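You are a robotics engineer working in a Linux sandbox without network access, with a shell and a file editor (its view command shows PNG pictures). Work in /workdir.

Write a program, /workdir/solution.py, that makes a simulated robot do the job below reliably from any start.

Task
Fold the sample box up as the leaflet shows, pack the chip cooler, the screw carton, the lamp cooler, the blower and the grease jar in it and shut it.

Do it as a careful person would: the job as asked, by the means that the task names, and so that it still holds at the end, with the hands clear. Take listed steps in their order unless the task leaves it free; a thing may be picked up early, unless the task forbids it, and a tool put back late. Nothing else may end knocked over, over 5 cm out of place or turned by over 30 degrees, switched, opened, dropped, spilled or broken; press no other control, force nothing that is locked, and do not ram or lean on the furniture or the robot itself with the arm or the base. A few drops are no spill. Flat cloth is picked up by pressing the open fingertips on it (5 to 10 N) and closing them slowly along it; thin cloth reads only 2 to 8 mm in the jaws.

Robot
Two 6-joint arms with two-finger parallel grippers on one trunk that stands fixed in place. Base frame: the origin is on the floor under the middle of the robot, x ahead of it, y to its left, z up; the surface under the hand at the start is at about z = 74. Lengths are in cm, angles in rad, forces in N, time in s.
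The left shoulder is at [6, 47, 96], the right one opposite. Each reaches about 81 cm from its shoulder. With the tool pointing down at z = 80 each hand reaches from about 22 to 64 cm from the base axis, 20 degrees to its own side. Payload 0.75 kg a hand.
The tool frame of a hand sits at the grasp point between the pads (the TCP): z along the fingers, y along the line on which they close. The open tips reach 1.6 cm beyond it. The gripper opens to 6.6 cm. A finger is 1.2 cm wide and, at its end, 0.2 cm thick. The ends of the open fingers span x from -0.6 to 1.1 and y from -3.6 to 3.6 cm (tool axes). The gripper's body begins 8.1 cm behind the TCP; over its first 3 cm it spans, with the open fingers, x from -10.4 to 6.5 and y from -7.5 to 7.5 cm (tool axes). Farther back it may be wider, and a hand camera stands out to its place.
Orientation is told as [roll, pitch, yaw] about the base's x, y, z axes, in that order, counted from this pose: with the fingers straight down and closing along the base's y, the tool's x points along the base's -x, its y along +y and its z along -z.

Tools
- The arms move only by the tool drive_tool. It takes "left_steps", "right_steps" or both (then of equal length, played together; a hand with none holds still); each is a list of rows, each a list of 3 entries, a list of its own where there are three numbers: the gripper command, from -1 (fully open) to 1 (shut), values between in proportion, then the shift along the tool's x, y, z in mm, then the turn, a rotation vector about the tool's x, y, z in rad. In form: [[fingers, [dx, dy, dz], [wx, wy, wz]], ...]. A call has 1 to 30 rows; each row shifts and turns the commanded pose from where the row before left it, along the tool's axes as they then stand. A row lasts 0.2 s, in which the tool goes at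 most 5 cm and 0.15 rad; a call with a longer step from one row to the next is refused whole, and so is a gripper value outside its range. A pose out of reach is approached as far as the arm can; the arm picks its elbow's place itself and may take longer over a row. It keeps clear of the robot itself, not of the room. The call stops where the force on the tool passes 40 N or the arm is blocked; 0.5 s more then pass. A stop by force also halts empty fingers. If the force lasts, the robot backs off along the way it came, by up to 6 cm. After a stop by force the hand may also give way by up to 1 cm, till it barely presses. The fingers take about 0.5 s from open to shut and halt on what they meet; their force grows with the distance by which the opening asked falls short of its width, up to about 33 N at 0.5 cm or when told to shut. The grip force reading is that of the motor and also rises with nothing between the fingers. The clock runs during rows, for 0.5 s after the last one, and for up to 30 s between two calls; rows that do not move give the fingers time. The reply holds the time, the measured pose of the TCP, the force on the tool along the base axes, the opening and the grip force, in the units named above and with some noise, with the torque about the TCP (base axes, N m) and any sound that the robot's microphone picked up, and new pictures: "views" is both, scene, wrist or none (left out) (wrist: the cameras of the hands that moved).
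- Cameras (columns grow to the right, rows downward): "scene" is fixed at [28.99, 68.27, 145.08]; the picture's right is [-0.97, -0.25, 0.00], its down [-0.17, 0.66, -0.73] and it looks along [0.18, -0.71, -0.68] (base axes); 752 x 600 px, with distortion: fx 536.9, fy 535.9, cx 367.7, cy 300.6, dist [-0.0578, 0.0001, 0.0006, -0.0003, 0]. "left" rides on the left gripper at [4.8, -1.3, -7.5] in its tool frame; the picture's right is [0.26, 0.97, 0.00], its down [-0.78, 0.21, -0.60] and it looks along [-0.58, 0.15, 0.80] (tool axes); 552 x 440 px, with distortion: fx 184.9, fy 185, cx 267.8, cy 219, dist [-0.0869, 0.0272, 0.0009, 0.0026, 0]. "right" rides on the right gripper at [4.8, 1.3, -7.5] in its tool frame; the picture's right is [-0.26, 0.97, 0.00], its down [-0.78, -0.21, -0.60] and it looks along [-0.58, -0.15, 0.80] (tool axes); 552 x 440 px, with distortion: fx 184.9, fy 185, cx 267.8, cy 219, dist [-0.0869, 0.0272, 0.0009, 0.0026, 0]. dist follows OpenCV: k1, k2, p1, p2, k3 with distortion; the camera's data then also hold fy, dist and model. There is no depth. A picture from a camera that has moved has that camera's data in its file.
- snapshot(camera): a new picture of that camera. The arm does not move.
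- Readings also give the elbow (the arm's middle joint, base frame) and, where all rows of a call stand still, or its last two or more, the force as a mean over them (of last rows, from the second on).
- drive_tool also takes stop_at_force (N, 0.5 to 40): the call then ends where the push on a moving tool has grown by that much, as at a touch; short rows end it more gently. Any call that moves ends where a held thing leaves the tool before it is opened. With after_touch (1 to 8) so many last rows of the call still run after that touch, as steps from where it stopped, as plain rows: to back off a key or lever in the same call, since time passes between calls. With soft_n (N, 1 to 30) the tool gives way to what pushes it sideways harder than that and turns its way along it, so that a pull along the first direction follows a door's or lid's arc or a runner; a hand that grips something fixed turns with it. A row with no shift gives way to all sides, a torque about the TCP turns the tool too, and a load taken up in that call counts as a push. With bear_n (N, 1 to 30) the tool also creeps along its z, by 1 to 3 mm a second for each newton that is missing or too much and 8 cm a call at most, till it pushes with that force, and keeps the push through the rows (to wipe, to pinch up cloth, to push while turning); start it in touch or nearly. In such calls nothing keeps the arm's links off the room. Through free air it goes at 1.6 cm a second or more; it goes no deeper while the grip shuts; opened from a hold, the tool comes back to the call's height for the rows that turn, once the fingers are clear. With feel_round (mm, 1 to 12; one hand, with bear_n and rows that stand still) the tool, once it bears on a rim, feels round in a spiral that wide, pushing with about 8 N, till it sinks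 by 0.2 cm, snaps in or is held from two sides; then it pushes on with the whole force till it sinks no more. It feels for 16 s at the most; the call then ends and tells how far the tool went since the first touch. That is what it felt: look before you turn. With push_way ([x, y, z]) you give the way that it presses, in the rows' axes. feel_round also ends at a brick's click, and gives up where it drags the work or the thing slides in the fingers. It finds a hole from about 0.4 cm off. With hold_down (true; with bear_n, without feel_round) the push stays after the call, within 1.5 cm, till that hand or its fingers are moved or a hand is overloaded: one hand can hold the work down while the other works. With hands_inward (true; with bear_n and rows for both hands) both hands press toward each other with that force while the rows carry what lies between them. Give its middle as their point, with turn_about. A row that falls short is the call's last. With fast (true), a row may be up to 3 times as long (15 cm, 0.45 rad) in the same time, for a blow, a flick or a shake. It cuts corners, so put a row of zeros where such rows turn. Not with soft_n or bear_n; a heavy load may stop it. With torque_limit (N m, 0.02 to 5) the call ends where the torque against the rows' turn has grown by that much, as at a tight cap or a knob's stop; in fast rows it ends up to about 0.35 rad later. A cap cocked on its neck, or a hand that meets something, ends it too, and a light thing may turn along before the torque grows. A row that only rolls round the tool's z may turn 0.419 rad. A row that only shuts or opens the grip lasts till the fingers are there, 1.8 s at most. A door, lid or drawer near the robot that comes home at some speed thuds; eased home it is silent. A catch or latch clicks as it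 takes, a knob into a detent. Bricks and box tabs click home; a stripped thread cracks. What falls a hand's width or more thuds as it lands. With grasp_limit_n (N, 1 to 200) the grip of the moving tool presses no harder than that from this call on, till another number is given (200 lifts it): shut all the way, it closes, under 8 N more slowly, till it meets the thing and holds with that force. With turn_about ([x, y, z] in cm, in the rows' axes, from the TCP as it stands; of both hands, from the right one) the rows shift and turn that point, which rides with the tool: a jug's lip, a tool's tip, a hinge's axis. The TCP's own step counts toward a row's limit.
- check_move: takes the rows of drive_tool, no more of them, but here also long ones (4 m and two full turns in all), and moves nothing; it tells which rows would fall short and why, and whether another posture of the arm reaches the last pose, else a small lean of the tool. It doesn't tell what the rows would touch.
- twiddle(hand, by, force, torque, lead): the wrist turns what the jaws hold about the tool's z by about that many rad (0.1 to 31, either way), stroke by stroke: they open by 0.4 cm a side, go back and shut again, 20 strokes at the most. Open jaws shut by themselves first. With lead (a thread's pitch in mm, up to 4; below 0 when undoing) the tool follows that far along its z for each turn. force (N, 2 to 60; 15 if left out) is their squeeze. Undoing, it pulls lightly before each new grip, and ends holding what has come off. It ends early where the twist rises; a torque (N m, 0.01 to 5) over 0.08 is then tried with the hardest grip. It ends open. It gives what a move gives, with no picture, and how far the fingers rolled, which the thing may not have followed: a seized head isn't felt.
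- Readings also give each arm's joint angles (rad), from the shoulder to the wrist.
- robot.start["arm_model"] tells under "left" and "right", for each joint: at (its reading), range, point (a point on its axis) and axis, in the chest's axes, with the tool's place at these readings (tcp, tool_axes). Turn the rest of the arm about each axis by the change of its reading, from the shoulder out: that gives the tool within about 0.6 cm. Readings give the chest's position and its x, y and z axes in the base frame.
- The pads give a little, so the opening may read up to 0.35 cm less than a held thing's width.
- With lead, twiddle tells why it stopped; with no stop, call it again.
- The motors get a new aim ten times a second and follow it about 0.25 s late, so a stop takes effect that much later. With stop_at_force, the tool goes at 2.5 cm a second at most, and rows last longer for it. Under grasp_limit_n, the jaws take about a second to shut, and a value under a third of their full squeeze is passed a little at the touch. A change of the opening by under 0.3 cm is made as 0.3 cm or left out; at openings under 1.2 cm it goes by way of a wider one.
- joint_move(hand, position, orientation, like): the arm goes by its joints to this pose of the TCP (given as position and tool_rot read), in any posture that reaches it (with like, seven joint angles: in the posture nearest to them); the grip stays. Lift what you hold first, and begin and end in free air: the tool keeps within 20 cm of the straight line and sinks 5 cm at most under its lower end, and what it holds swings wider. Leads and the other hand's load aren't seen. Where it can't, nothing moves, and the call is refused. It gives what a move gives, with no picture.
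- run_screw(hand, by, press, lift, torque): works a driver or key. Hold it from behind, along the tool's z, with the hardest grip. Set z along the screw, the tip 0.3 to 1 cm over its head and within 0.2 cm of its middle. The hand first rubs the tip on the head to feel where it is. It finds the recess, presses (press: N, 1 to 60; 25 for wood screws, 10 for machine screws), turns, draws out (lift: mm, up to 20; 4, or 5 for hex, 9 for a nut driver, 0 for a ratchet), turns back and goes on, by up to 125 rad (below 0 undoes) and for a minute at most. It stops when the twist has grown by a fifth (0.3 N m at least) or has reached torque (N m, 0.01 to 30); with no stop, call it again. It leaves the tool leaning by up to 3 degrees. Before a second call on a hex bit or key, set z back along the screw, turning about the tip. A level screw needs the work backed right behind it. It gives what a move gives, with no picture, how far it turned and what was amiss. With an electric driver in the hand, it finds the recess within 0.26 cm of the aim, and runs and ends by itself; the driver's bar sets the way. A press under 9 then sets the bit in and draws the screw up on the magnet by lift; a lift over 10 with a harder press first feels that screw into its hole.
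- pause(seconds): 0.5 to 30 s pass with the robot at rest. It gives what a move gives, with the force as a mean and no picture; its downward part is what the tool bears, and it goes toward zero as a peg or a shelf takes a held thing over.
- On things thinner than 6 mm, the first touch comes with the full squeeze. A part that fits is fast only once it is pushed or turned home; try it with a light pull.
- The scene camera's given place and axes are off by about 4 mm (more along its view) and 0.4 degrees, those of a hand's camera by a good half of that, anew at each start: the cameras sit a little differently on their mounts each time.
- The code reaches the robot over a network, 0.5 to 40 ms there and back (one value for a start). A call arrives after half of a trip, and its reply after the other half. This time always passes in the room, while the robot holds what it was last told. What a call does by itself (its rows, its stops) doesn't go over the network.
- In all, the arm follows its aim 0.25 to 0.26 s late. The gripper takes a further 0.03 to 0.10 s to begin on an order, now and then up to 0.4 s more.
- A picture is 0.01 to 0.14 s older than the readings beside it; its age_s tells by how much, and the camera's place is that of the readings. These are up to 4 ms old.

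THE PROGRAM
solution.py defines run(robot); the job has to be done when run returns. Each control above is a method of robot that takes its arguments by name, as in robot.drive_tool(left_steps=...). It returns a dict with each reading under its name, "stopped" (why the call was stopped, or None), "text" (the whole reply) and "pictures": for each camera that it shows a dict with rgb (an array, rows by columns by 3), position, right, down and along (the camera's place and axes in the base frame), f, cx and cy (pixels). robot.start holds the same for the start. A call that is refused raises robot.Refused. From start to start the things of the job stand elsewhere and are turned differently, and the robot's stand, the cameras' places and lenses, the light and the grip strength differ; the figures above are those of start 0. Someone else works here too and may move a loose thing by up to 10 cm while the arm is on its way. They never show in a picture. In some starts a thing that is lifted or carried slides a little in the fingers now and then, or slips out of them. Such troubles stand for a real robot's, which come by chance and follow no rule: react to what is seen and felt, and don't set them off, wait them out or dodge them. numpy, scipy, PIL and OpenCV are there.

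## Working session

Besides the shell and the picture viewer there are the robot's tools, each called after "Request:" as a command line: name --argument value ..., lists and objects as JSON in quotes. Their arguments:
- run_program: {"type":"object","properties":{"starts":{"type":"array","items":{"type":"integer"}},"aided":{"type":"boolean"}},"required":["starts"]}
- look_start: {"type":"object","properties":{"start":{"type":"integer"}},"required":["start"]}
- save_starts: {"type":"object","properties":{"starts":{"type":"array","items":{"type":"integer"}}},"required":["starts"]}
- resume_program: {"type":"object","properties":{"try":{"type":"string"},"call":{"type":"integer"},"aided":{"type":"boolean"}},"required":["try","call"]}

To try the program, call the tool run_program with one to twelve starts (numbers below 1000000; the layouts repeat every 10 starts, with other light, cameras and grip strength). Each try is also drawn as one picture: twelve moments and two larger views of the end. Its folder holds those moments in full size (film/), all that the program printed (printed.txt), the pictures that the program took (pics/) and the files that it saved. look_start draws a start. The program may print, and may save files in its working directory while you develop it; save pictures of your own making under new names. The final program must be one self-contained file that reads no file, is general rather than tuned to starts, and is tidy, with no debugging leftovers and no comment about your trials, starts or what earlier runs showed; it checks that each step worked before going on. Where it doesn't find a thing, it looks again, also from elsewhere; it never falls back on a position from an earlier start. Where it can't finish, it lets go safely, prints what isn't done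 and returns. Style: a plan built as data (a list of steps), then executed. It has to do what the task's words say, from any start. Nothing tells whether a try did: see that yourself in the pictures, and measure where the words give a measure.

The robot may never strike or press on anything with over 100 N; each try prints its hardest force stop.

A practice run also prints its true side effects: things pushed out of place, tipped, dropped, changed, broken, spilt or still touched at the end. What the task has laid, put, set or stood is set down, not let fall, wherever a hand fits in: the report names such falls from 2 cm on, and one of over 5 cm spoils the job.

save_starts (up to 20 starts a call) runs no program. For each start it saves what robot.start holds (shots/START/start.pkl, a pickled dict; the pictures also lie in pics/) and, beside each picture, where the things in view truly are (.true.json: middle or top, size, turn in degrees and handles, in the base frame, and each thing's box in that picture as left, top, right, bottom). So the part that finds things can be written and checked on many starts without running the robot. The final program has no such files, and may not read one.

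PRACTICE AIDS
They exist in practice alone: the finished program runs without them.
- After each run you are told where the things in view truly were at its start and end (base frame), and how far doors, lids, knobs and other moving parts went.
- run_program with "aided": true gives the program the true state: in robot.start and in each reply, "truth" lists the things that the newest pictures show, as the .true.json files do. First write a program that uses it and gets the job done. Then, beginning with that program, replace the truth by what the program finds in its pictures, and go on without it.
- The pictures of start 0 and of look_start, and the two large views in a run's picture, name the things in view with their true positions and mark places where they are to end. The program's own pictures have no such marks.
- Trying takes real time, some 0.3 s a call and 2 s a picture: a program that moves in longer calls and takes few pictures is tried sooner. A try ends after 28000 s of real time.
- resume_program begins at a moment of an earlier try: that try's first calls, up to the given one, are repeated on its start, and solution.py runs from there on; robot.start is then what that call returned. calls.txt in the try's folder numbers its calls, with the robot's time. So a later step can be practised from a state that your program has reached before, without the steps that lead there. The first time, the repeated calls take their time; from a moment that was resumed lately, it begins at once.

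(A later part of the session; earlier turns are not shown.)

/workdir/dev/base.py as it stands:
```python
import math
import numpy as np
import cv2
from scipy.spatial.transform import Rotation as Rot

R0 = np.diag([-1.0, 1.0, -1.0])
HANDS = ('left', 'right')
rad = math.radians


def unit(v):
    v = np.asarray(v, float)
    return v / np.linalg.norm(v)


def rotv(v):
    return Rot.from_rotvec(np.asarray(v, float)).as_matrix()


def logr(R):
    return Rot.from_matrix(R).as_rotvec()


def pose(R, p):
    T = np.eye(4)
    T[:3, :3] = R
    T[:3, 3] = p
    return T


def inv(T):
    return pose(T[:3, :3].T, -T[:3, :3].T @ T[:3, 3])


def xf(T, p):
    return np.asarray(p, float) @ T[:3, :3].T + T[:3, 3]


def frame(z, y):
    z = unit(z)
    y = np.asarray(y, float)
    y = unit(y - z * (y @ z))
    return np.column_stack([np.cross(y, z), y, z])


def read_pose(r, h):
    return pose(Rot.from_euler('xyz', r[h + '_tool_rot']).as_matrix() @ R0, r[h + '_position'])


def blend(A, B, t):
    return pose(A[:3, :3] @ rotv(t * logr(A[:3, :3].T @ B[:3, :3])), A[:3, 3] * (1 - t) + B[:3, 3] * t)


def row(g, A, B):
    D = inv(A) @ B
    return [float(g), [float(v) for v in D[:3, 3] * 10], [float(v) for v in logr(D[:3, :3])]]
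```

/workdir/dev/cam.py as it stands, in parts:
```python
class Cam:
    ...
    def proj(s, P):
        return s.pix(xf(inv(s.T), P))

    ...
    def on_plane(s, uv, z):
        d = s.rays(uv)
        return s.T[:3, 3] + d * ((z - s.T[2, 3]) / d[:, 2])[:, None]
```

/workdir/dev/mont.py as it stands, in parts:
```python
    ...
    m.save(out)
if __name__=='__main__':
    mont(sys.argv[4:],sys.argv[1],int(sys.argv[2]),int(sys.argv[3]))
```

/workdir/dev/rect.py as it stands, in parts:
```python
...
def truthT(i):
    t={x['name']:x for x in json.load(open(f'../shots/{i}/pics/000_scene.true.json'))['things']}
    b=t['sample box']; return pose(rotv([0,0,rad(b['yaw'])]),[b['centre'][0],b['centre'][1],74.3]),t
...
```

View /tmp/a.png

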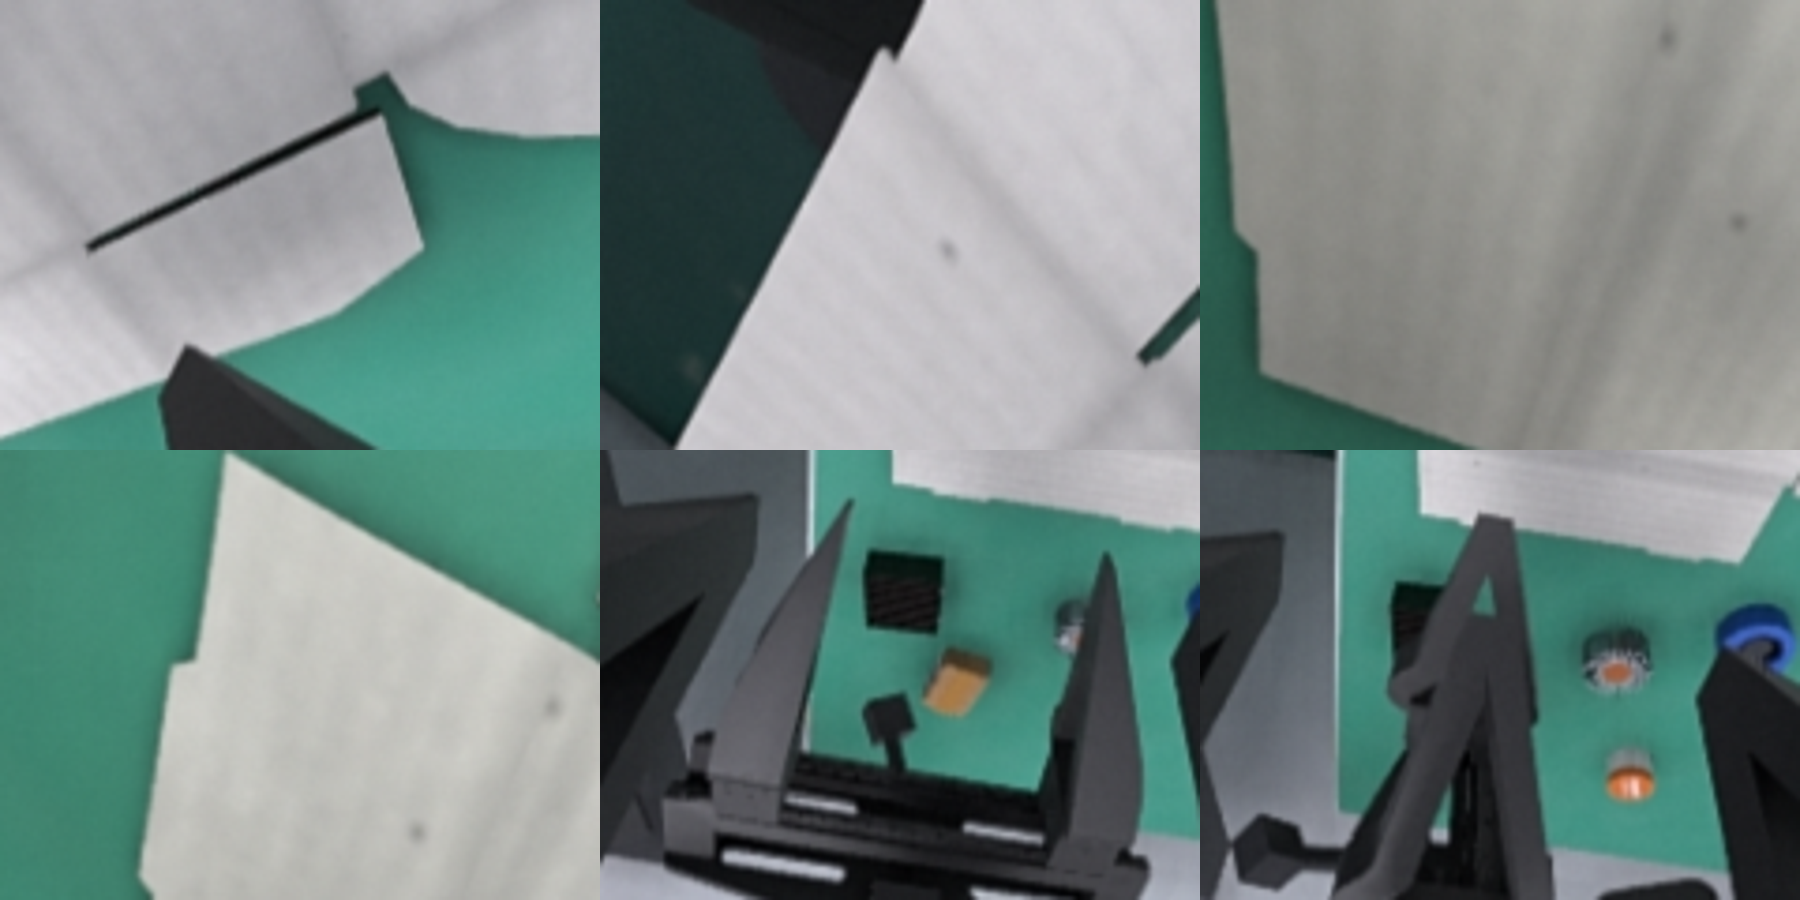

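```bash
cd /workdir/dev && cat > model.py <<'E'
TABLE = 74.0
CARD = 0.28
HX, HY, WALL = 10.15, 8.65, 5.12


def mirrored(pts):
    return [(-x, y) for x, y in pts]


def whole(pts):
    return pts + mirrored(pts)[::-1]


def flipped(pts):
    return [(x, -y) for x, y in pts]


SIDE = [(HX, -8.33), (15.27, -8.33), (15.27, 8.33), (HX, 8.33)]
EAR = [(10.45, 8.33), (15.05, 8.33), (15.05, 12.4), (14.2, 14.15), (10.45, 14.15)]
WING = [(9.65, 14.35), (10.9, 14.7), (12.2, 15.8), (13.95, 19.0), (13.95, 27.6), (9.65, 29.4)]
# name: (parent, a point on the crease, the way the panel runs from it, outline on the flat blank)
PANELS = {
    'base': (None, None, None, whole([(HX, -HY), (HX, HY)])),
    'near': ('base', (-HX, 0), (-1, 0), mirrored(SIDE)),
    'far': ('base', (HX, 0), (1, 0), SIDE),
    'near_front': ('near', (0, -8.33), (0, -1), flipped(mirrored(EAR))),
    'far_front': ('far', (0, -8.33), (0, -1), flipped(EAR)),
    'near_back': ('near', (0, 8.33), (0, 1), mirrored(EAR)),
    'far_back': ('far', (0, 8.33), (0, 1), EAR),
    'front': ('base', (0, -HY), (0, -1), whole([(HX, -13.77), (HX, -HY)])),
    'rim': ('front', (0, -13.77), (0, -1), whole([(9.9, -14.44), (9.9, -13.77)])),
    'inner': ('rim', (0, -14.44), (0, -1), whole([(9.7, -19.4), (9.7, -14.44)])),
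    'back': ('base', (0, HY), (0, 1), whole([(HX, HY), (HX, 13.77)])),
    'lid': ('back', (0, 13.77), (0, 1), whole([(9.65, 13.77), (9.65, 30.05)])),
    'near_wing': ('lid', (-9.65, 0), (-1, 0), mirrored(WING)),
    'far_wing': ('lid', (9.65, 0), (1, 0), WING),
    'tuck': ('lid', (0, 30.05), (0, 1), whole([(9.15, 30.05), (8.0, 34.35)])),
}
NAMES = list(PANELS)
IX = {n: i for i, n in enumerate(NAMES)}
SLOT = [(3.75, -8.17), (7.35, -8.17), (7.35, -7.77), (3.75, -7.77)]


def outline(name):
    P = np.array(PANELS[name][3], float)
    Q = np.roll(P, -1, 0)
    return P if np.sum(P[:, 0] * Q[:, 1] - P[:, 1] * Q[:, 0]) > 0 else P[::-1]


OUTLINES = [outline(n) for n in NAMES]


def panel_frames(B, q):
    """Where each panel's flat coordinates lie, for base pose B and crease angles q (degrees)."""
    F = [B]
    for i, n in enumerate(NAMES[1:], 1):
        parent, p, d, _ = PANELS[n]
        a = rad(q[i])
        c, s = math.cos(a), math.sin(a)
        u, w = np.array([d[0], d[1], 0.0]), np.array([0, 0, 1.0])
        R = np.eye(3) + (c - 1) * (np.outer(u, u) + np.outer(w, w)) + s * (np.outer(w, u) - np.outer(u, w))
        p = np.array([p[0], p[1], 0.0])
        F.append(F[IX[parent]] @ pose(R, p - R @ p))
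    return np.array(F)


def edge_samples(gap=0.6):
    """Points on the cut edges (kind 0) and creases (kind 1): panel, x, y, outward x, y, kind."""
    out = []
    for i, P in enumerate(OUTLINES):
        for a, b in zip(P, np.roll(P, -1, 0)):
            L = np.linalg.norm(b - a)
            t = (b - a) / L
            n = np.array([t[1], -t[0]])
            k = max(1, int(L / gap))
            for f in (np.arange(k) + 0.5) / k:
                p = a + f * (b - a)
                other = [j for j, Q in enumerate(OUTLINES) if j != i and within(Q, (p + 0.03 * n)[None])[0]]
                if NAMES[i] == 'inner' and n[1] < -0.9 and 3.8 < abs(p[0]) < 7.3:
                    p = p + 0.3 * n
                out.append([i, *p, *n, other[0] if other else -1])
    for sx in (1, -1):
        for x in np.arange(4.05, 7.2, 0.5):
            out += [[0, sx * x, SLOT[0][1], 0, 1, -1], [0, sx * x, SLOT[2][1], 0, -1, -1]]
        out += [[0, sx * SLOT[0][0], -7.97, sx, 0, -1], [0, sx * SLOT[1][0], -7.97, -sx, 0, -1]]
    return np.array(out)


def within(P, pts, margin=0.0):
    E = np.roll(P, -1, 0) - P
    N = np.c_[E[:, 1], -E[:, 0]] / np.linalg.norm(E, axis=1)[:, None]
    return np.all(pts @ N.T - np.sum(N * P, 1) < margin, axis=1)


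EDGES = edge_samples()


def box_pose(x, y, yaw):
    return pose(rotv([0, 0, rad(yaw)]), [x, y, TABLE + CARD / 2])
E
cat > refine.py <<'E'
for f in ['base','cam','model']: exec(open(f+'.py').read())
import pickle,json,glob
from scipy.optimize import least_squares
from scipy.ndimage import map_coordinates
from PIL import Image
def load(fn):
    p=json.load(open(fn.replace('.png','.json'))); p['rgb']=np.array(Image.open(fn).convert('RGB')); return Cam(p)
def white(rgb):
    f=rgb.astype(float); return f.min(2)
E=EDGES[EDGES[:,5]<0]
P=np.c_[E[:,1:3],np.full(len(E),CARD/2)]; N=np.c_[E[:,3:5],np.zeros(len(E))]
def fit(c,B,free):
    W=cv2.GaussianBlur(white(c.rgb),(0,0),0.7); T0=c.T.copy()
    f=c.rgb.astype(float); green=(f[...,1]-f[...,0])/(f[...,1]+10)
    for rng in [20,12,8,5,3,2]:
        Pw=xf(B,P); Pc=xf(inv(c.T),Pw); uv=c.pix(Pc); Tn=np.c_[-N[:,1],N[:,0],N[:,2]]
        t=c.proj(xf(B,P+.05*Tn))-uv; n=np.c_[t[:,1],-t[:,0]]; n/=np.linalg.norm(n,axis=1)[:,None]+1e-9
        n*=np.sign(np.sum(n*(c.proj(xf(B,P+.05*N))-uv),1))[:,None]
        s=np.arange(-rng-2,rng+2.1,.5); S=uv[:,None]+s[None,:,None]*n[:,None]
        pr=map_coordinates(W,[S[...,1],S[...,0]],order=1,mode='nearest'); gr=map_coordinates(green,[S[...,1],S[...,0]],order=1,mode='nearest')
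        g=(pr[:,2:-6]-pr[:,6:-2])*(gr[:,8:]>0.2); k=g.argmax(1); a=np.arange(len(k))
        kk=np.clip(k,1,g.shape[1]-2); g=(pr[:,2:-6]-pr[:,6:-2]); d=(g[a,kk+1]-g[a,kk-1])/(2*(2*g[a,kk]-g[a,kk+1]-g[a,kk-1])+1e-9)
        off=s[4:-4][kk]+.5*np.clip(d,-1,1)
        ok=(g[a,k]>35)&(gr[:,8:][a,k]>.2)&(Pc[:,2]>2)&(uv[:,0]>5)&(uv[:,1]>5)&(uv[:,0]<W.shape[1]-5)&(uv[:,1]<W.shape[0]-5)&(np.hypot(Pc[:,0],Pc[:,1])<2.3*Pc[:,2])
        tgt=uv+off[:,None]*n; T1=c.T.copy()
        def res(x):
            T=T1@pose(rotv(x[:3]),x[3:]); D=inv(T0)@T
            return np.r_[np.sum((c.pix(xf(inv(T),Pw[ok]))-tgt[ok])*n[ok],1),logr(D[:3,:3])*10,D[:3,3]*.5]
        o=least_squares(res,np.zeros(6),loss='cauchy',f_scale=max(.5,rng/5)); c.T=T1@pose(rotv(o.x[:3]),o.x[3:])
    return T0,ok.sum(),np.median(abs(o.fun))
if __name__=='__main__':
  S=40
  xs=np.arange(-17,17,1/S); ys=np.arange(36,-21,-1/S)
  G=np.stack(list(np.meshgrid(xs,ys))+[np.full((len(ys),len(xs)),CARD/2)],-1)
  acc=np.zeros(G.shape[:2]); wsum=acc.copy()+1e-9
  jobs=[(fn,(41.3,3.5,4)) for fn in sorted(glob.glob('../runs/004_start0/pics/0[012]*_[lr]*.png'))]
  for i in range(20):
    b=json.load(open(f'../shots/{i}/pics/000_scene.true.json'))['things'][0]
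    jobs+=[(f'../shots/{i}/pics/000_{c}.png',(*b['centre'][:2],b['yaw'])) for c in ['scene','left']]
  for fn,bp in jobs:
    c=load(fn); B=box_pose(*bp); T0,n,e=fit(c,B,6)
    D=c.T@inv(T0)
    if 'scene' not in fn:
        sg=-1 if 'left' in fn else 1
        tcp_c=np.array([[.26*-sg,.97,0],[-.78,-.21*sg,-.6],[-.58,-.15*sg,.8]])@-np.array([4.8,1.3*sg,-7.5])
        print(fn[-22:],n,round(e,2),'tcp err',np.round(xf(c.T,tcp_c)-xf(T0,tcp_c),2),'rot(world)',np.round(np.degrees(logr(D[:3,:3])),1))
    if e<.35 and n>80:
        Pc=xf(inv(c.T)@B,G); uv=c.pix(Pc).astype(np.float32); im=cv2.remap(c.rgb,uv[...,0],uv[...,1],cv2.INTER_LINEAR).astype(float)
        mx=im.max(2); green=(im[...,1]-im[...,0])/(im[...,1]+10)
        w=((mx>100)|(green>.25))*(Pc[...,2]>2)*(np.hypot(Pc[...,0],Pc[...,1])<2*Pc[...,2])*(c.K[0,0]/np.linalg.norm(Pc,axis=2))**4
        acc+=w*im.min(2); wsum+=w
  im=np.clip(acc/wsum,0,255).astype(np.uint8); im=cv2.cvtColor(im,cv2.COLOR_GRAY2BGR)
  for O in OUTLINES+[np.array(SLOT),np.array(mirrored(SLOT))]: cv2.polylines(im,[np.int32(np.c_[(O[:,0]+17)*S,(36-O[:,1])*S]*16)],True,(0,0,255),1,cv2.LINE_AA,4)
  cv2.imwrite('/tmp/tpl.png',im); np.save('/tmp/tpl.npy',acc/wsum)
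  cv2.imwrite('/tmp/a.png',np.hstack([im[:1140,680:],im[1140:,680:]]))
E
python3 refine.py
```

```text
art0/pics/000_left.png 244 0.22 tcp err [0.46 0.84 0.12] rot(world) [ 2.1  0.6 -3.3]
rt0/pics/000_right.png 54 0.26 tcp err [-0.08  0.02  0.78] rot(world) [ 0.4  0.5 -0.5]
art0/pics/001_left.png 109 0.21 tcp err [0.43 0.59 0.06] rot(world) [ 0.6  2.1 -3.6]
art0/pics/005_left.png 96 0.19 tcp err [0.35 0.53 0.26] rot(world) [ 0.2  2.  -3.8]
art0/pics/006_left.png 129 0.11 tcp err [-0.06  0.31  0.07] rot(world) [ 1.2  1.5 -3.6]
art0/pics/008_left.png 104 0.16 tcp err [ 0.22  0.56 -0.06] rot(world) [ 1.9  1.  -3.5]
art0/pics/009_left.png 120 0.21 tcp err [ 0.45  0.87 -0.02] rot(world) [ 1.8  1.1 -3.7]
art0/pics/010_left.png 67 0.13 tcp err [-0.03  0.38 -0.34] rot(world) [ 2.4  0.  -3.5]
art0/pics/011_left.png 120 0.13 tcp err [0.38 0.68 0.13] rot(world) [ 1.8  1.2 -3.5]
art0/pics/013_left.png 0 0.0 tcp err [0. 0. 0.] rot(world) [0. 0. 0.]
art0/pics/014_left.png 0 0.0 tcp err [0. 0. 0.] rot(world) [0. 0. 0.]
rt0/pics/017_right.png 147 0.15 tcp err [ 0.56 -0.2  -0.02] rot(world) [-0.1  1.6 -0.4]
rt0/pics/018_right.png 78 0.11 tcp err [ 0.51 -0.29  0.05] rot(world) [-0.1  1.4 -0.2]
rt0/pics/019_right.png 149 0.15 tcp err [ 0.66 -0.22 -0.03] rot(world) [-0.2  1.5 -0.3]
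rt0/pics/021_right.png 37 0.06 tcp err [ 0.36 -0.23  0.19] rot(world) [ 0.3  1.1 -0.2]
art0/pics/025_left.png 141 0.17 tcp err [ 0.39  1.06 -0.19] rot(world) [ 1.5  0.3 -3.8]
art0/pics/028_left.png 140 0.17 tcp err [ 0.33  0.95 -0.23] rot(world) [ 1.6  0.1 -3.9]
ts/0/pics/000_left.png 244 0.22 tcp err [0.46 0.84 0.12] rot(world) [ 2.1  0.6 -3.3]
ts/1/pics/000_left.png 212 0.17 tcp err [0.35 1.   0.24] rot(world) [ 1.2  2.5 -3.5]
ts/2/pics/000_left.png 230 0.14 tcp err [-0.24  0.24  0.16] rot(world) [-0.3  0.7  5.5]
ts/3/pics/000_left.png 213 0.17 tcp err [-0.38 -0.63 -0.15] rot(world) [-1.  -1.2  3.2]
ts/4/pics/000_left.png 196 0.18 tcp err [ 0.7   0.17 -0.35] rot(world) [ 2.  -1.4 -1.8]
ts/5/pics/000_left.png 261 0.18 tcp err [0.11 0.26 0.13] rot(world) [ 1.7 -2.6  0.4]
ts/6/pics/000_left.png 260 0.2 tcp err [-0.41 -0.29 -0.08] rot(world) [-1.2 -0.4 -1.7]
ts/7/pics/000_left.png 240 0.19 tcp err [-0.12 -0.14 -0.55] rot(world) [-1.8  1.5 -2.3]
ts/8/pics/000_left.png 224 0.17 tcp err [ 0.17 -0.12  0.29] rot(world) [ 2.6 -2.8  1.5]
ts/9/pics/000_left.png 219 0.18 tcp err [-0.64 -0.61  0.  ] rot(world) [-3.5 -0.2 -1. ]
s/10/pics/000_left.png 203 0.14 tcp err [0.44 1.1  0.25] rot(world) [ 2.3  1.2 -3.3]
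s/11/pics/000_left.png 303 0.26 tcp err [ 0.27  0.77 -0.45] rot(world) [ 0.4  2.5 -3.4]
s/12/pics/000_left.png 257 0.19 tcp err [0.16 0.14 0.13] rot(world) [-0.3  0.9  5.4]
s/13/pics/000_left.png 198 0.16 tcp err [-0.6  -0.38 -0.19] rot(world) [-0.9 -1.3  2.9]
s/14/pics/000_left.png 229 0.15 tcp err [0.05 0.16 0.07] rot(world) [ 1.7 -2.2 -1.5]
s/15/pics/000_left.png 229 0.19 tcp err [ 0.34 -0.   -0.12] rot(world) [ 1.8 -2.3 -0.1]
s/16/pics/000_left.png 243 0.17 tcp err [-0.22 -0.07 -0.48] rot(world) [-1.1 -0.2 -1.6]
s/17/pics/000_left.png 211 0.19 tcp err [-0.51  0.06  0.28] rot(world) [-1.7  1.5 -2.3]
s/18/pics/000_left.png 200 0.19 tcp err [ 0.61 -0.14 -0.  ] rot(world) [ 2.9 -3.1  1. ]
s/19/pics/000_left.png 221 0.16 tcp err [-0.63 -0.58 -0.3 ] rot(world) [-3.7 -0.1 -1. ]
```

View /tmp/a.png

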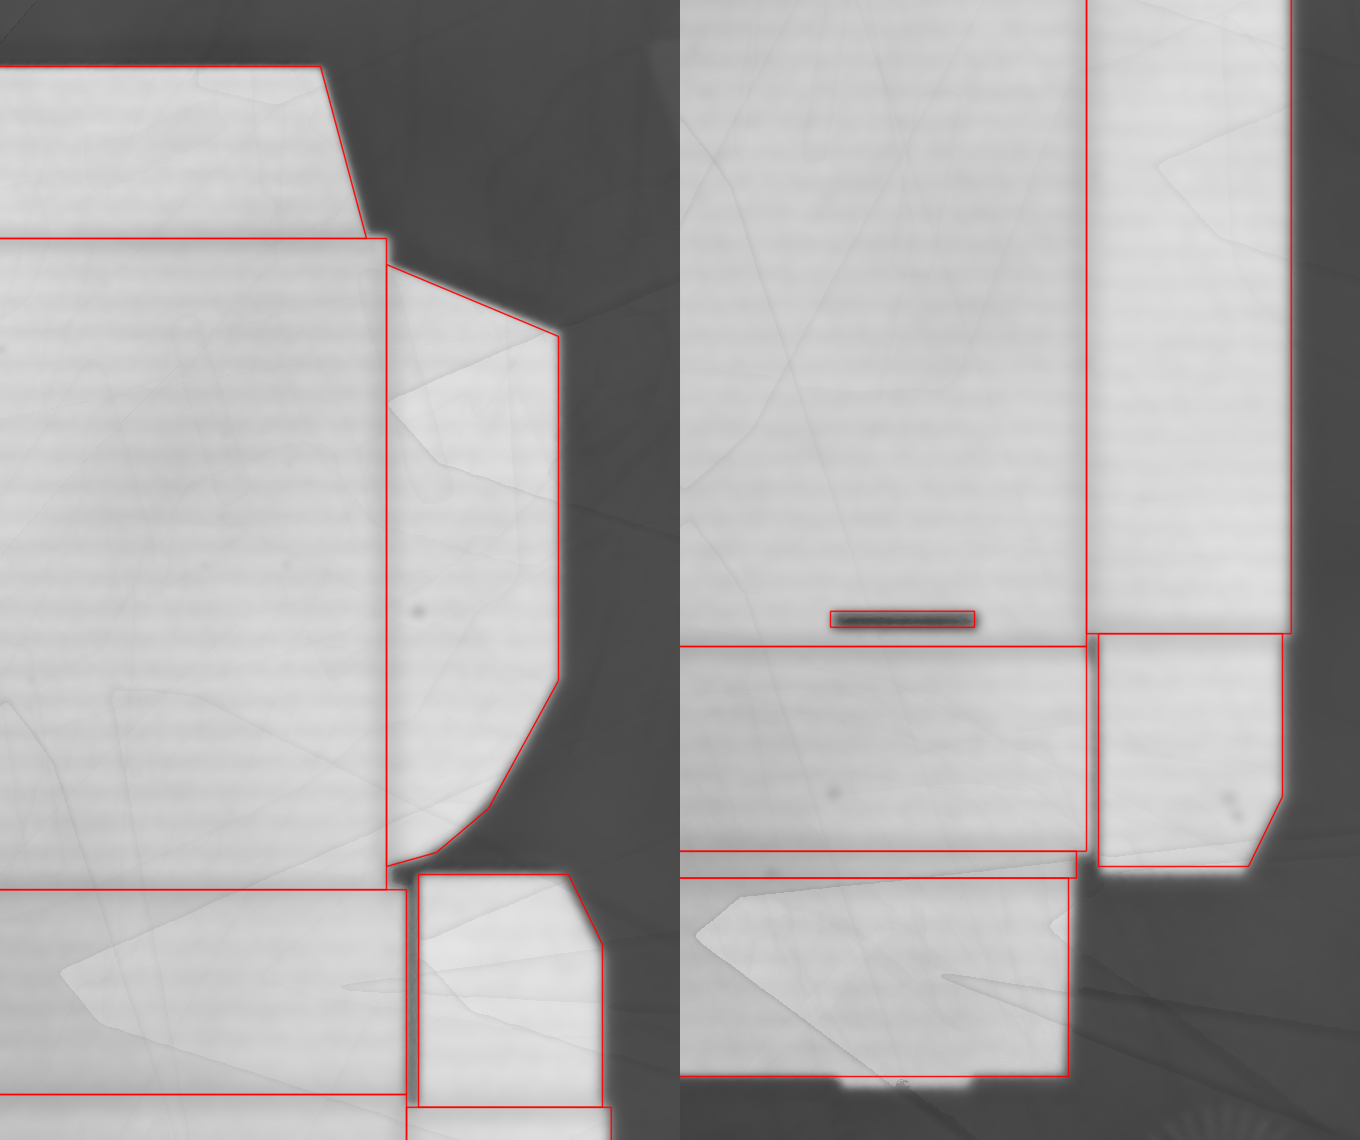

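```bash
cd /workdir/dev && python3 - <<'E'
s=open('model.py').read()
s=s.replace("""WING = [(9.65, 14.35), (10.9, 14.7), (12.2, 15.8), (13.95, 19.0), (13.95, 27.6), (9.65, 29.4)]""","""FRONT_EAR = [(10.45, -8.33), (15.08, -8.33), (15.08, -12.5), (14.2, -14.35), (10.45, -14.35)]
WING = [(9.65, 14.35), (10.9, 14.7), (12.2, 15.8), (13.97, 19.0), (13.97, 27.7), (9.65, 29.48)]""")
s=s.replace("flipped(mirrored(EAR))","mirrored(FRONT_EAR)").replace("flipped(EAR)","FRONT_EAR").replace("(15.05, 8.33), (15.05, 12.4), (14.2, 14.15), (10.45, 14.15)","(15.08, 8.33), (15.08, 12.4), (14.2, 14.2), (10.45, 14.2)")
s=s.replace('''def flipped(pts):
    return [(x, -y) for x, y in pts]


''','')
s=s.replace("whole([(HX, -13.77), (HX, -HY)])","whole([(10.22, -13.77), (10.22, -HY)])").replace("(9.7, -19.4), (9.7, -14.44)","(9.75, -19.42), (9.75, -14.44)").replace("3.8 < abs(p[0]) < 7.3","3.95 < abs(p[0]) < 7.3")
s=s.replace("[(3.75, -8.17), (7.35, -8.17), (7.35, -7.77), (3.75, -7.77)]","[(3.8, -8.2), (7.4, -8.2), (7.4, -7.78), (3.8, -7.78)]")
open('model.py','w').write(s)
E
cat > kin.py <<'E'
def rz(a):
    c, s = math.cos(a), math.sin(a)
    return np.array([[c, -s, 0], [s, c, 0], [0, 0, 1.0]])


def ry(a):
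    c, s = math.cos(a), math.sin(a)
    return np.array([[c, 0, s], [0, 1.0, 0], [-s, 0, c]])


def wrap(a):
    return (a + math.pi) % (2 * math.pi) - math.pi


class Chain:
    """Kinematics of one arm: waist, shoulder, elbow, forearm roll, wrist pitch, wrist roll."""
    CRANK = 0.196

    def __init__(s, start, hand):
        m = start['arm_model'][hand]
        P = np.array(m['point'])
        s.S = P[1] + [0, 0, round(start['chest position'][2], 1)]
        s.L = [np.linalg.norm(P[3] - P[1]), np.linalg.norm(P[5] - P[3]), np.linalg.norm(np.array(m['tcp']) - P[5])]
        k = math.copysign(1, m['axis'][0][2])
        s.sign = np.array([k, 1, 1, k, 1, k])
        s.range = np.sort(np.delete(np.array(m['range']), 2, 0) * s.sign[:, None], 1)

    def read(s, angles):
        return np.delete(np.array(angles), 2) * s.sign

    def links(s, q):
        Z = rz(q[0])
        E = s.S + Z @ ry(q[1] + s.CRANK)[:, 2] * s.L[0]
        F = Z @ ry(q[1] + q[2])
        W = E + F[:, 2] * s.L[1]
        G = F @ rz(q[3])
        R = G @ ry(q[4]) @ rz(q[5])
        return E, W, pose(R, W + R[:, 2] * s.L[2]), np.array([[0, 0, 1], Z[:, 1], Z[:, 1], F[:, 2], G[:, 1], R[:, 2]])

    def fk(s, q):
        return s.links(q)[2]

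    def jacobian(s, q):
        E, W, T, A = s.links(q)
        return np.vstack([np.cross(A, T[:3, 3] - np.array([s.S, s.S, E, W, W, W])).T, A.T])

    def ik(s, T, near=None):
        """Joint angles for a tool pose, and by how much (cm) it lies beyond the arm's reach."""
        w = T[:3, 3] - T[:3, 2] * s.L[2] - s.S
        az, r, d = math.atan2(w[1], w[0]), math.hypot(w[0], w[1]), np.linalg.norm(w)
        over = d - (s.L[0] + s.L[1])
        d = min(d, s.L[0] + s.L[1] - 1e-3)
        a = math.atan2(r, w[2])
        a1 = a - math.acos(np.clip((s.L[0] ** 2 + d * d - s.L[1] ** 2) / (2 * s.L[0] * d), -1, 1))
        a2 = a + math.acos(np.clip((s.L[1] ** 2 + d * d - s.L[0] ** 2) / (2 * s.L[1] * d), -1, 1))
        M = (rz(az) @ ry(a2)).T @ T[:3, :3]
        p, r1, r2 = math.acos(np.clip(M[2, 2], -1, 1)), math.atan2(M[1, 2], M[0, 2]), math.atan2(M[2, 1], -M[2, 0])
        q = np.array([az, a1 - s.CRANK, a2 - a1 + s.CRANK, r1, p, r2])
        if near is not None:
            alt = q * [1, 1, 1, 1, -1, 1] + [0, 0, 0, math.pi, 0, math.pi]
            both = [near + wrap(c - near) for c in (q, alt)]
            q = min(both, key=lambda c: np.abs(c - near).sum())
        return q, over
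E
cat > e2.py <<'E'
import pickle
def run(robot):
    LOG=[]
    ch={h:Chain(robot.start,h) for h in HANDS}
    cmd={h:read_pose(robot.start,h) for h in HANDS}
    def go(Ts,g=1,step=2.5,views='none',tag='',**kw):
        n=1
        for h,T in Ts.items():
            D=inv(cmd[h])@T
            n=max(n,int(np.ceil(max(np.linalg.norm(D[:3,3])/step,np.linalg.norm(logr(D[:3,:3]))/0.12))))
        rows={}
        for h,T in Ts.items():
            P=[blend(cmd[h],T,i/n) for i in range(n+1)]
            rows[h]=[row(g,P[i],P[i+1]) for i in range(n)]
        for i in range(0,n,30):
            k={h+'_steps':rows[h][i:i+30] for h in Ts}
            if i+30>=n and views!='none': k['views']=views
            r=robot.drive_tool(**k,**kw)
        cmd.update(Ts); LOG.append((tag,dict(cmd),r))
        if r['stopped']: print(tag,r['stopped'])
        return r
    def ori(az,tilt,roll=0):
        az,tilt=rad(az),rad(tilt)
        z=[np.sin(tilt)*np.cos(az),np.sin(tilt)*np.sin(az),-np.cos(tilt)]
        return frame(z,[-np.sin(az),np.cos(az),0])@rotv([0,0,rad(roll)])
    go({'left':pose(ori(0,0),[35,25,100]),'right':pose(ori(0,0),[35,-25,100])})
    for h,sg in (('left',1),('right',-1)):
        r=robot.joint_move(hand=h,position=[35,25*sg,98],orientation=[0,0,0]); cmd[h]=pose(R0,[35,25*sg,98]); LOG.append(('jm',dict(cmd),r))
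    rng=np.random.default_rng(0)
    for p,a,t in [([35,25,92],-30,0),([42,12,86],-45,20),([50,12,86],-45,35)]:
        C={'left':pose(ori(a,t),p),'right':pose(ori(-a,t),np.array(p)*[1,-1,1])}
        go(C,tag='c')
        q0={h:ch[h].ik(C[h])[0] for h in HANDS}
        seq=np.r_[np.arange(0,.05,.01),np.arange(.05,-.05,-.01),np.arange(-.05,.001,.01)]
        for d in seq:
            go({h:ch[h].fk(q0[h]+d*np.array([1,1,-1,1,1,1])) for h in HANDS},tag='s')
        for i in range(14):
            go({h:ch[h].fk(q0[h]+rng.uniform(-1,1,6)*[.04,.04,.05,.15,.15,.15]) for h in HANDS},tag='r',step=rng.choice([.5,2.5]))
    go({'right':pose(ori(30,0),[35,-25,95])})
    for z in list(np.arange(79,71.9,-.5))+list(np.arange(72.5,79,.5)):
        r=go({'left':pose(ori(-45,15),[42,8,z])},tag='press')
        print(z,r['left_position'],r['left_force'])
    pickle.dump((robot.start,LOG),open('log.pkl','wb'))
E
cat base.py kin.py e2.py > ../solution.py
```

```text
(no output)
```

Request:
run_program --starts '[0]'

```text
start 0: the program ran to its end; ended at 146 s after 140 calls; force stops 1, the hardest at 40 N; side effects: none; picture: runs/005_start0/film.png
truly, at the start (base frame, cm): sample box middle [41.3, 3.5, 74.1], turned 4.0 degrees; chip cooler middle [34.8, -24.4, 75.2], turned -83.0 degrees; sample box inside top [41.3, 3.7, 74.3], turned 4.0 degrees; screw carton middle [39.9, -33.1, 75.1], turned -101.0 degrees; lamp cooler middle [47.6, -24.3, 75.2], turned -84.0 degrees; blower middle [55.8, -20.5, 75.0], turned -103.0 degrees; grease jar middle [53.2, -37.1, 75.4], turned -64.0 degrees; sample box left side middle [28.6, 2.6, 74.1], turned to 0.0 degrees (shut 90.0, open 0.0); sample box front wall middle [42.1, -7.7, 74.1], turned to -0.0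 degrees (shut 90.0, open 0.0); sample box left front ear middle [29.4, -8.6, 74.1], turned to -0.0 degrees (shut 90.0, open 0.0); sample box back wall middle [40.6, 14.7, 74.1], turned to -0.0 degrees (shut 90.0, open 0.0); sample box left back ear middle [27.9, 13.8, 74.1], turned to 0.0 degrees (shut 90.0, open 0.0); sample box wall top middle [42.3, -10.6, 74.1], turned to -0.0 degrees (shut 90.0, open 0.0); sample box inner wall middle [42.5, -13.4, 74.1], turned to -0.0 degrees (shut 90.0, open 0.0); sample box right side middle [54.0, 4.4, 74.1], turned to 0.0 degrees (shut 90.0, open 0.0); sample box right front ear middle [54.8, -6.9, 74.1], turned to -0.0 degrees (shut 90.0, open 0.0)
truly, at the end (base frame, cm): sample box middle [41.4, 3.4, 74.2], turned 4.0 degrees; chip cooler middle [34.8, -24.4, 75.2], turned -83.0 degrees; sample box inside top [41.4, 3.6, 74.3], turned 4.0 degrees; screw carton middle [39.9, -33.1, 75.1], turned -101.0 degrees; lamp cooler middle [47.6, -24.3, 75.2], turned -84.0 degrees; blower middle [55.8, -20.5, 75.0], turned -103.0 degrees; grease jar middle [53.2, -37.1, 75.4], turned -64.0 degrees; sample box back wall middle [40.7, 14.6, 74.1], turned to -0.0 degrees (shut 90.0, open 0.0); sample box right back ear middle [53.3, 15.4, 74.2], turned to 0.0 degrees (shut 90.0, open 0.0); sample box right side middle [54.1, 4.3, 74.2], turned to 0.0 degrees (shut 90.0, open 0.0); sample box left back ear middle [28.0, 13.7, 74.2], turned to 0.0 degrees (shut 90.0, open 0.0); sample box left side middle [28.7, 2.5, 74.2], turned to 0.0 degrees (shut 90.0, open 0.0); sample box lid middle [39.9, 25.3, 74.1], turned to 0.0 degrees (shut 90.0, open 0.0); sample box front wall middle [42.2, -7.8, 74.2], turned to 0.0 degrees (shut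 90.0, open 0.0); sample box wall top middle [42.4, -10.7, 74.2], turned to 0.0 degrees (shut 90.0, open 0.0); sample box right lid wing middle [51.6, 26.4, 74.2], turned to 0.0 degrees (shut 90.0, open 0.0)
truly, parts that move: sample box left side turns from 90 (shut) to 0 (open) degrees: 0 at the start, 0 to 0 on the way, 0 at the end; sample box front wall turns from 90 (shut) to 0 (open) degrees: -0 at the start, -0 to -0 on the way, 0 at the end; sample box left front ear turns from 90 (shut) to 0 (open) degrees: -0 at the start, -0 to -0 on the way, -0 at the end; sample box back wall turns from 90 (shut) to 0 (open) degrees: -0 at the start, -0 to -0 on the way, -0 at the end; sample box left back ear turns from 90 (shut) to 0 (open) degrees: 0 at the start, 0 to 0 on the way, 0 at the end; sample box wall top turns from 90 (shut) to 0 (open) degrees: -0 at the start, -0 to -0 on the way, 0 at the end; sample box inner wall turns from 90 (shut) to 0 (open) degrees: -0 at the start, -0 to -0 on the way, -0 at the end; sample box right side turns from 90 (shut) to 0 (open) degrees: 0 at the start, 0 to 0 on the way, 0 at the end
79.0 [41.67, 8.54, 78.23] [-10.5, 12.4, 3.3]
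78.5 [41.68, 8.51, 78.0] [-3.1, 5.0, 4.0]
78.0 [41.7, 8.5, 77.47] [-3.0, 4.5, 3.9]
77.5 [41.68, 8.48, 76.89] [-4.5, 4.8, 5.4]
77.0 [41.69, 8.48, 76.42] [-4.4, 5.8, 4.8]
76.5 [41.72, 8.41, 76.3] [-7.1, 8.1, 8.5]
76.0 [41.84, 8.32, 76.3] [-7.4, 9.0, 13.5]
75.5 [41.86, 8.31, 76.28] [-6.7, 8.0, 21.6]
75.0 [41.9, 8.28, 76.28] [-11.4, 13.0, 27.1]
74.5 [42.12, 8.04, 76.3] [-14.1, 15.2, 30.0]
press stopped in row 1 (left hand): the force on the tool passed its limit at 40 N (the readings are from after the stop); the commanded pose is now the measured one
74.0 [42.14, 7.98, 76.38] [2.7, -4.0, -1.3]
73.5 [42.23, 7.86, 76.39] [-1.2, 0.5, 2.9]
73.0 [42.3, 7.81, 76.35] [-11.1, 11.7, 9.4]
72.5 [42.32, 7.79, 76.33] [-13.1, 13.7, 16.5]
72.0 [42.35, 7.77, 76.31] [-14.2, 15.6, 23.5]
72.5 [42.36, 7.76, 76.33] [-12.9, 13.0, 15.9]
73.0 [42.37, 7.75, 76.35] [-11.2, 12.2, 10.5]
73.5 [42.37, 7.74, 76.36] [-1.3, 3.1, 4.8]
74.0 [42.31, 7.8, 76.38] [0.5, -0.3, -0.3]
74.5 [42.17, 7.98, 76.37] [2.9, -3.6, -3.1]
75.0 [42.04, 8.13, 76.39] [6.8, -7.3, -5.0]
75.5 [41.92, 8.25, 76.49] [7.5, -7.9, -7.1]
76.0 [41.89, 8.28, 76.87] [7.2, -7.9, -8.0]
76.5 [41.86, 8.34, 77.33] [4.2, -6.0, -8.0]
77.0 [41.85, 8.33, 77.79] [3.6, -4.6, -7.7]
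77.5 [41.83, 8.38, 78.29] [4.8, -6.1, -7.2]
78.0 [41.81, 8.39, 78.79] [4.4, -2.9, -8.0]
78.5 [41.8, 8.43, 79.3] [3.3, -3.7, -7.7]
```

```bash
cd /workdir/dev && cat > an2.py <<'E'
for f in ['base','kin']: exec(open(f+'.py').read())
import pickle
np.set_printoptions(precision=1,suppress=True,linewidth=200)
st,LOG=pickle.load(open('../runs/005_start0/log.pkl','rb'))
for h in HANDS:
    c=Chain(st,h); prev=None; print(h,c.L,c.S,c.range.round(2).tolist())
    for k,(tag,cmd,r) in enumerate(LOG):
        qm=c.read(r[h+'_joint angles']); qc=c.ik(cmd[h],qm)[0]; qi=c.ik(read_pose(r,h),qm)[0]
        if prev is not None and (k<4 or 39<k<74) and (h=='left' or k<4 or k>58): print(tag,'dq',(qc-prev)*1000,'err',(qm-qc)*1000,'ik',np.abs(qi-qm).max().round(4))
        prev=qc
E
python3 an2.py
```

```text
left [np.float64(30.587196667887042), np.float64(30.000299998500015), np.float64(19.982927713425777)] [ 6. 47. 96.] [[-3.05, 3.05], [-1.82, 1.22], [0.03, 3.11], [-3.05, 3.05], [-1.83, 2.2], [-3.05, 3.05]]
jm dq [  0.   14.7  50.1  -0.  -64.8  -0. ] err [ 1.   2.5 -1.7 -2.   2.6  3. ] ik 0.0016
jm dq [0. 0. 0. 0. 0. 0.] err [ 1.   2.5 -1.7 -2.   2.6  3. ] ik 0.0012
c dq [   0.    68.6  124.6    0.  -193.2  523.6] err [ 1.   2.9 -4.3 -2.   7.7 -5.6] ik 0.0011
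s dq [ 0.  0.  0.  0. -0.  0.] err [-0.9  3.7 16.2  4.1  2.5 -3.5] ik 0.002
s dq [ 10.  10. -10.  10.  10.  10.] err [-1.9  6.7 15.2 -5.9 -2.5  4.5] ik 0.0016
s dq [ 10.  10. -10.  10.  10.  10.] err [-2.9  4.7 16.2  1.1 -3.5 -7.5] ik 0.0023
s dq [ 10.  10. -10.  10.  10.  10.] err [-4.9  5.7 14.2  2.1 -1.5 -0.5] ik 0.0028
s dq [ 10.  10. -10.  10.  10.  10.] err [-3.9  7.7 12.2 -4.9 -0.5 -1.5] ik 0.0019
s dq [ 10.  10. -10.  10.  10.  10.] err [-1.9  6.7 15.2 -5.9 -3.5  2.5] ik 0.0032
s dq [-10. -10.  10. -10. -10. -10.] err [ 3.1 17.7  3.2  2.1  2.5  0.5] ik 0.0016
s dq [-10. -10.  10. -10. -10. -10.] err [ 4.1 27.7 -0.8  3.1  2.5  6.5] ik 0.0026
s dq [-10. -10.  10. -10. -10. -10.] err [ 0.1 37.7 -5.8 10.1  8.5 -4.5] ik 0.0034
s dq [-10. -10.  10. -10. -10. -10.] err [  2.1  47.7 -12.8   8.1  17.5  -2.5] ik 0.0018
s dq [-10. -10.  10. -10. -10. -10.] err [  1.1  47.7 -10.8   4.1  14.5   3.5] ik 0.0019
s dq [-10. -10.  10. -10. -10. -10.] err [ 1.1 45.7 -7.8  5.1 10.5 -2.5] ik 0.0014
s dq [-10. -10.  10. -10. -10. -10.] err [ 4.1 44.7 -2.8  3.1  7.5  7.5] ik 0.0023
s dq [-10. -10.  10. -10. -10. -10.] err [ 0.1 44.7 -5.8  8.1 10.5 -4.5] ik 0.0034
s dq [-10. -10.  10. -10. -10. -10.] err [ 3.1 43.7 -4.8  5.1  7.5  5.5] ik 0.0019
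s dq [-10. -10.  10. -10. -10. -10.] err [ 0.1 43.7 -2.8 15.1  9.5 -7.5] ik 0.0023
s dq [ 10.  10. -10.  10.  10.  10.] err [-2.9 31.7  7.2 -2.9  6.5 -3.5] ik 0.0018
s dq [ 10.  10. -10.  10.  10.  10.] err [-1.9 21.7 14.2 -7.9 -0.5  5.5] ik 0.0011
s dq [ 10.  10. -10.  10.  10.  10.] err [-6.9 11.7 11.2  6.1  0.5 -5.5] ik 0.0035
s dq [ 10.  10. -10.  10.  10.  10.] err [-0.9  6.7 13.2 -4.9 -1.5  1.5] ik 0.0025
s dq [ 10.  10. -10.  10.  10.  10.] err [-5.9  5.7 16.2  2.1 -2.5 -8.5] ik 0.0011
r dq [ 25.   13.4  45.8 127.7  74.5 108.2] err [-0.9  6.3 -5.6 -3.6 -2.   0.3] ik 0.0022
r dq [ -20.1   -7.2  -76.4 -119.9  -67.4 -231.5] err [ 3.2 13.4 12.8  1.3 11.5  6.8] ik 0.0026
r dq [-19.3 -31.3  47.8 -99.3  16.3 154. ] err [  1.5  42.7  -3.    7.6  -1.8 -11.2] ik 0.0021
r dq [ 32.5  -8.  -27.7 203.5 -31.6  93.1] err [-3.  42.7 10.7 -4.   1.8 -8.3] ik 0.002
r dq [ -7.3  32.7 -23.2 -59.9 -46.3 -60.5] err [ 1.4 10.  10.9  8.  12.1  0.2] ik 0.0027
r dq [-11.6  39.4   1.9  86.8 144.9 -68.9] err [-1.   4.6  8.9  1.2 -1.8 -6.9] ik 0.0011
r dq [ -8.6 -53.1  81.1 -54.5 -94.6 -17.6] err [ 1.6 42.7 -4.2  4.7  6.8 -1.3] ik 0.0023
r dq [ -12.5    2.9  -57.7  -71.9 -111.9   -4.7] err [ 0.1 39.7  6.5 12.7 12.7 -6.6] ik 0.003
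r dq [ 60.5  38.5   0.7 131.5 258.4  29. ] err [-2.5  4.2  5.8 -3.8 -6.7 -6.6] ik 0.001
r dq [ -32.9  -60.    -3.3 -271.8 -149.3  -22.5] err [ 2.4 45.2  7.1  6.   2.6  0.9] ik 0.0018
r dq [ 26.1  39.2 -35.1 191.3  27.9 119.2] err [ -4.6   6.   16.2   3.6   0.8 -15.3] ik 0.0023
r dq [ -36.6    0.4    8.7    4.4  -86.7 -190.6] err [ 3.   5.6  6.5 -0.7  7.5  5.3] ik 0.002
r dq [  -8.9  -33.    54.7 -109.    14.9  225.9] err [ 0.9 38.7 -1.3  6.2  4.5 -7.6] ik 0.0017
right [np.float64(30.580631124945736), np.float64(30.004534657281386), np.float64(19.97084625147367)] [  6. -47.  96.] [[-3.05, 3.05], [-1.82, 1.22], [0.03, 3.11], [-3.05, 3.05], [-1.83, 2.2], [-3.05, 3.05]]
jm dq [ 0.  0. -0.  0.  0.  0.] err [  0.  -10.7  12.2  -2.    5.   -3. ] ik 0.0012
jm dq [  0.   14.7  50.1   0.  -64.8   0. ] err [ 0.   0.6 -1.9 -2.   2.8 -3. ] ik 0.0016
c dq [   0.    68.6  124.5    0.  -193.1 -523.6] err [ 0.   2.9 -4.4  0.   5.9  7.6] ik 0.0012
s dq [ 10.  10. -10.  10.  10.  10.] err [-5.1  5.5 20.4  0.9 -9.5 -0.5] ik 0.0016
s dq [ 10.  10. -10.  10.  10.  10.] err [-1.1  3.5 16.4 -7.1 -0.5  1.5] ik 0.0033
r dq [-20.2 -28.7  17.   64.4 -99.9 -31.3] err [ 3.1 32.2  2.4 -7.5  1.4  6.8] ik 0.0029
r dq [ 58.8  34.4 -66.4  17.4 243.4  58.3] err [  2.3  -0.2  19.8 -10.9  -8.    0.5] ik 0.0021
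r dq [  -1.6  -39.9   49.4   -8.6 -240.3  -60.5] err [ 3.9 39.7 -1.6 -5.3 10.3  7.1] ik 0.0023
r dq [ -15.7   67.4  -37.3 -201.2  -32.1  144.2] err [ 0.6  5.3 13.7  8.8  4.4 -9.2] ik 0.0022
r dq [ -24.4  -32.6   66.2    5.8  152.5 -201.5] err [ 2.1 37.9 -5.6  5.1 -2.1 -5.7] ik 0.0017
r dq [  28.3    7.6  -13.5  246.3 -154.   191.3] err [ -3.2  30.3   7.9 -11.2   3.9   1. ] ik 0.0031
r dq [   5.1  -41.3    5.3  -37.4  220.2 -153.8] err [-1.3 42.6  2.6  0.2 -8.3  2.8] ik 0.0027
r dq [ -70.2   52.6   14.3 -195.1  -28.6  149.6] err [  5.9   7.  -10.8   1.2  11.4  -1.8] ik 0.0026
r dq [  60.3   13.6  -37.6  217.5   -0.7 -158.2] err [  1.6   9.4   7.8 -13.2   3.    9.3] ik 0.0024
r dq [-26.4 -26.2 -35.3  21.   -5.3 159. ] err [ 7.  33.6 14.1 -8.2  3.3  0.4] ik 0.0025
r dq [   8.7   18.2   87.4 -175.  -153.9 -129.6] err [ -0.7  17.5 -11.3  -1.3  17.2   4. ] ik 0.0042
r dq [ 26.5 -19.9 -51.3 164.5 -25.5  91.3] err [  0.9  35.4  11.  -16.7   6.7  12.6] ik 0.0024
r dq [ -53.1   -4.2  -46.  -220.6  239.2   27.9] err [ 5.  37.5 10.  -2.1  1.5  8.7] ik 0.0013
```

```bash
cd /workdir/dev && cat > an3.py <<'E'
for f in ['base','kin','cam']: exec(open(f+'.py').read())
import pickle
from scipy.optimize import least_squares
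np.set_printoptions(precision=2,suppress=True,linewidth=200)
st,LOG=pickle.load(open('../runs/005_start0/log.pkl','rb'))
c=Cam(st['pictures']['left']); c.T=inv(read_pose(st,'left'))@c.T; print(c.T)
print(c.on_plane([[212,163],[211,178],[330,193],[323,206]],1.6))
def grav(c,q,p):
    E,W,T,A=c.links(q); dn=np.array([0,0,-1.])
    u=(E-c.S)/c.L[0]; f=(W-E)/c.L[1]; z=T[:3,2]+p[2]*T[:3,0]
    m=[0,p[0]*u+p[1]*f+z,p[1]*f+z,z,z,z]
    return np.array([0]+[A[j]@np.cross(m[j],dn) for j in range(1,6)])
for h in HANDS:
    c=Chain(st,h); D=[]
    for k,(tag,cmd,r) in enumerate(LOG):
        if tag=='press': break
        qm=c.ik(read_pose(r,h),c.read(r[h+'_joint angles']))[0]; qc=c.ik(cmd[h],qm)[0]; D.append((qc,qm))
    def res(p):
        out=[]
        for (qc0,qm0),(qc,qm) in zip(D[2:-1],D[3:]):
            g=grav(c,qm,p); sag=p[3:9]*g; fr=p[9:15]+p[15:21]*abs(g)
            out.append((np.clip(qm0*1000,qc*1000+sag-fr,qc*1000+sag+fr)-qm*1000))
        return np.array(out)
    p0=np.r_[5,3,0,[0,3,2,2,5,2],[3,5,5,5,5,5],[0,1,1,0,0,0]]
    o=least_squares(lambda p:np.r_[res(p).ravel(),(p-p0)*.3],p0,loss='soft_l1',f_scale=3)
    print(h,o.x[:3],o.x[3:].reshape(3,6),res(o.x).std(0),abs(res(o.x)).max(0),sep='\n')
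    print(grav(c,D[10][1],o.x),grav(c,D[50][1],o.x),grav(c,D[90][1],o.x))
E
python3 an3.py
```

```text
[[ 0.26 -0.78 -0.58  4.85]
 [ 0.97  0.21  0.15 -1.35]
 [ 0.   -0.6   0.8  -7.55]
 [ 0.    0.    0.    1.  ]]
[[ 0.98 -3.28  1.6 ]
 [ 0.13 -3.26  1.6 ]
 [ 0.93  3.3   1.6 ]
 [ 0.03  3.29  1.6 ]]
left
[ 3.69  2.08 -0.51]
[[ 0.    5.16  2.36 43.64  2.79  1.87]
 [ 2.73  6.75  1.87  3.95  5.63  2.71]
 [ 0.    2.67  2.83 -0.21 -0.86  0.43]]
[1.66 1.59 2.97 4.77 3.34 6.4 ]
[ 4.07  6.42  9.43 13.04 10.58 19.75]
[ 0.    3.61  2.3  -0.06  0.45  0.02] [0.   4.81 2.5  0.01 0.78 0.  ] [ 0.    5.08  2.65  0.08  0.94 -0.02]
right
[11.56  4.92 -0.28]
[[-0.    2.07  1.47 58.05 -0.26 10.38]
 [ 2.97  8.83  5.77  3.89  3.75  3.37]
 [ 0.    0.86  0.68  2.18  1.82 -0.37]]
[2.15 1.71 3.52 6.42 3.96 7.51]
[ 9.78  6.55  9.88 26.48 13.3  35.23]
[0.   8.73 4.6  0.01 0.21 0.01] [ 0.   11.82  4.62 -0.01  0.57  0.  ] [ 0.   12.35  4.74 -0.09  0.76 -0.02]
```

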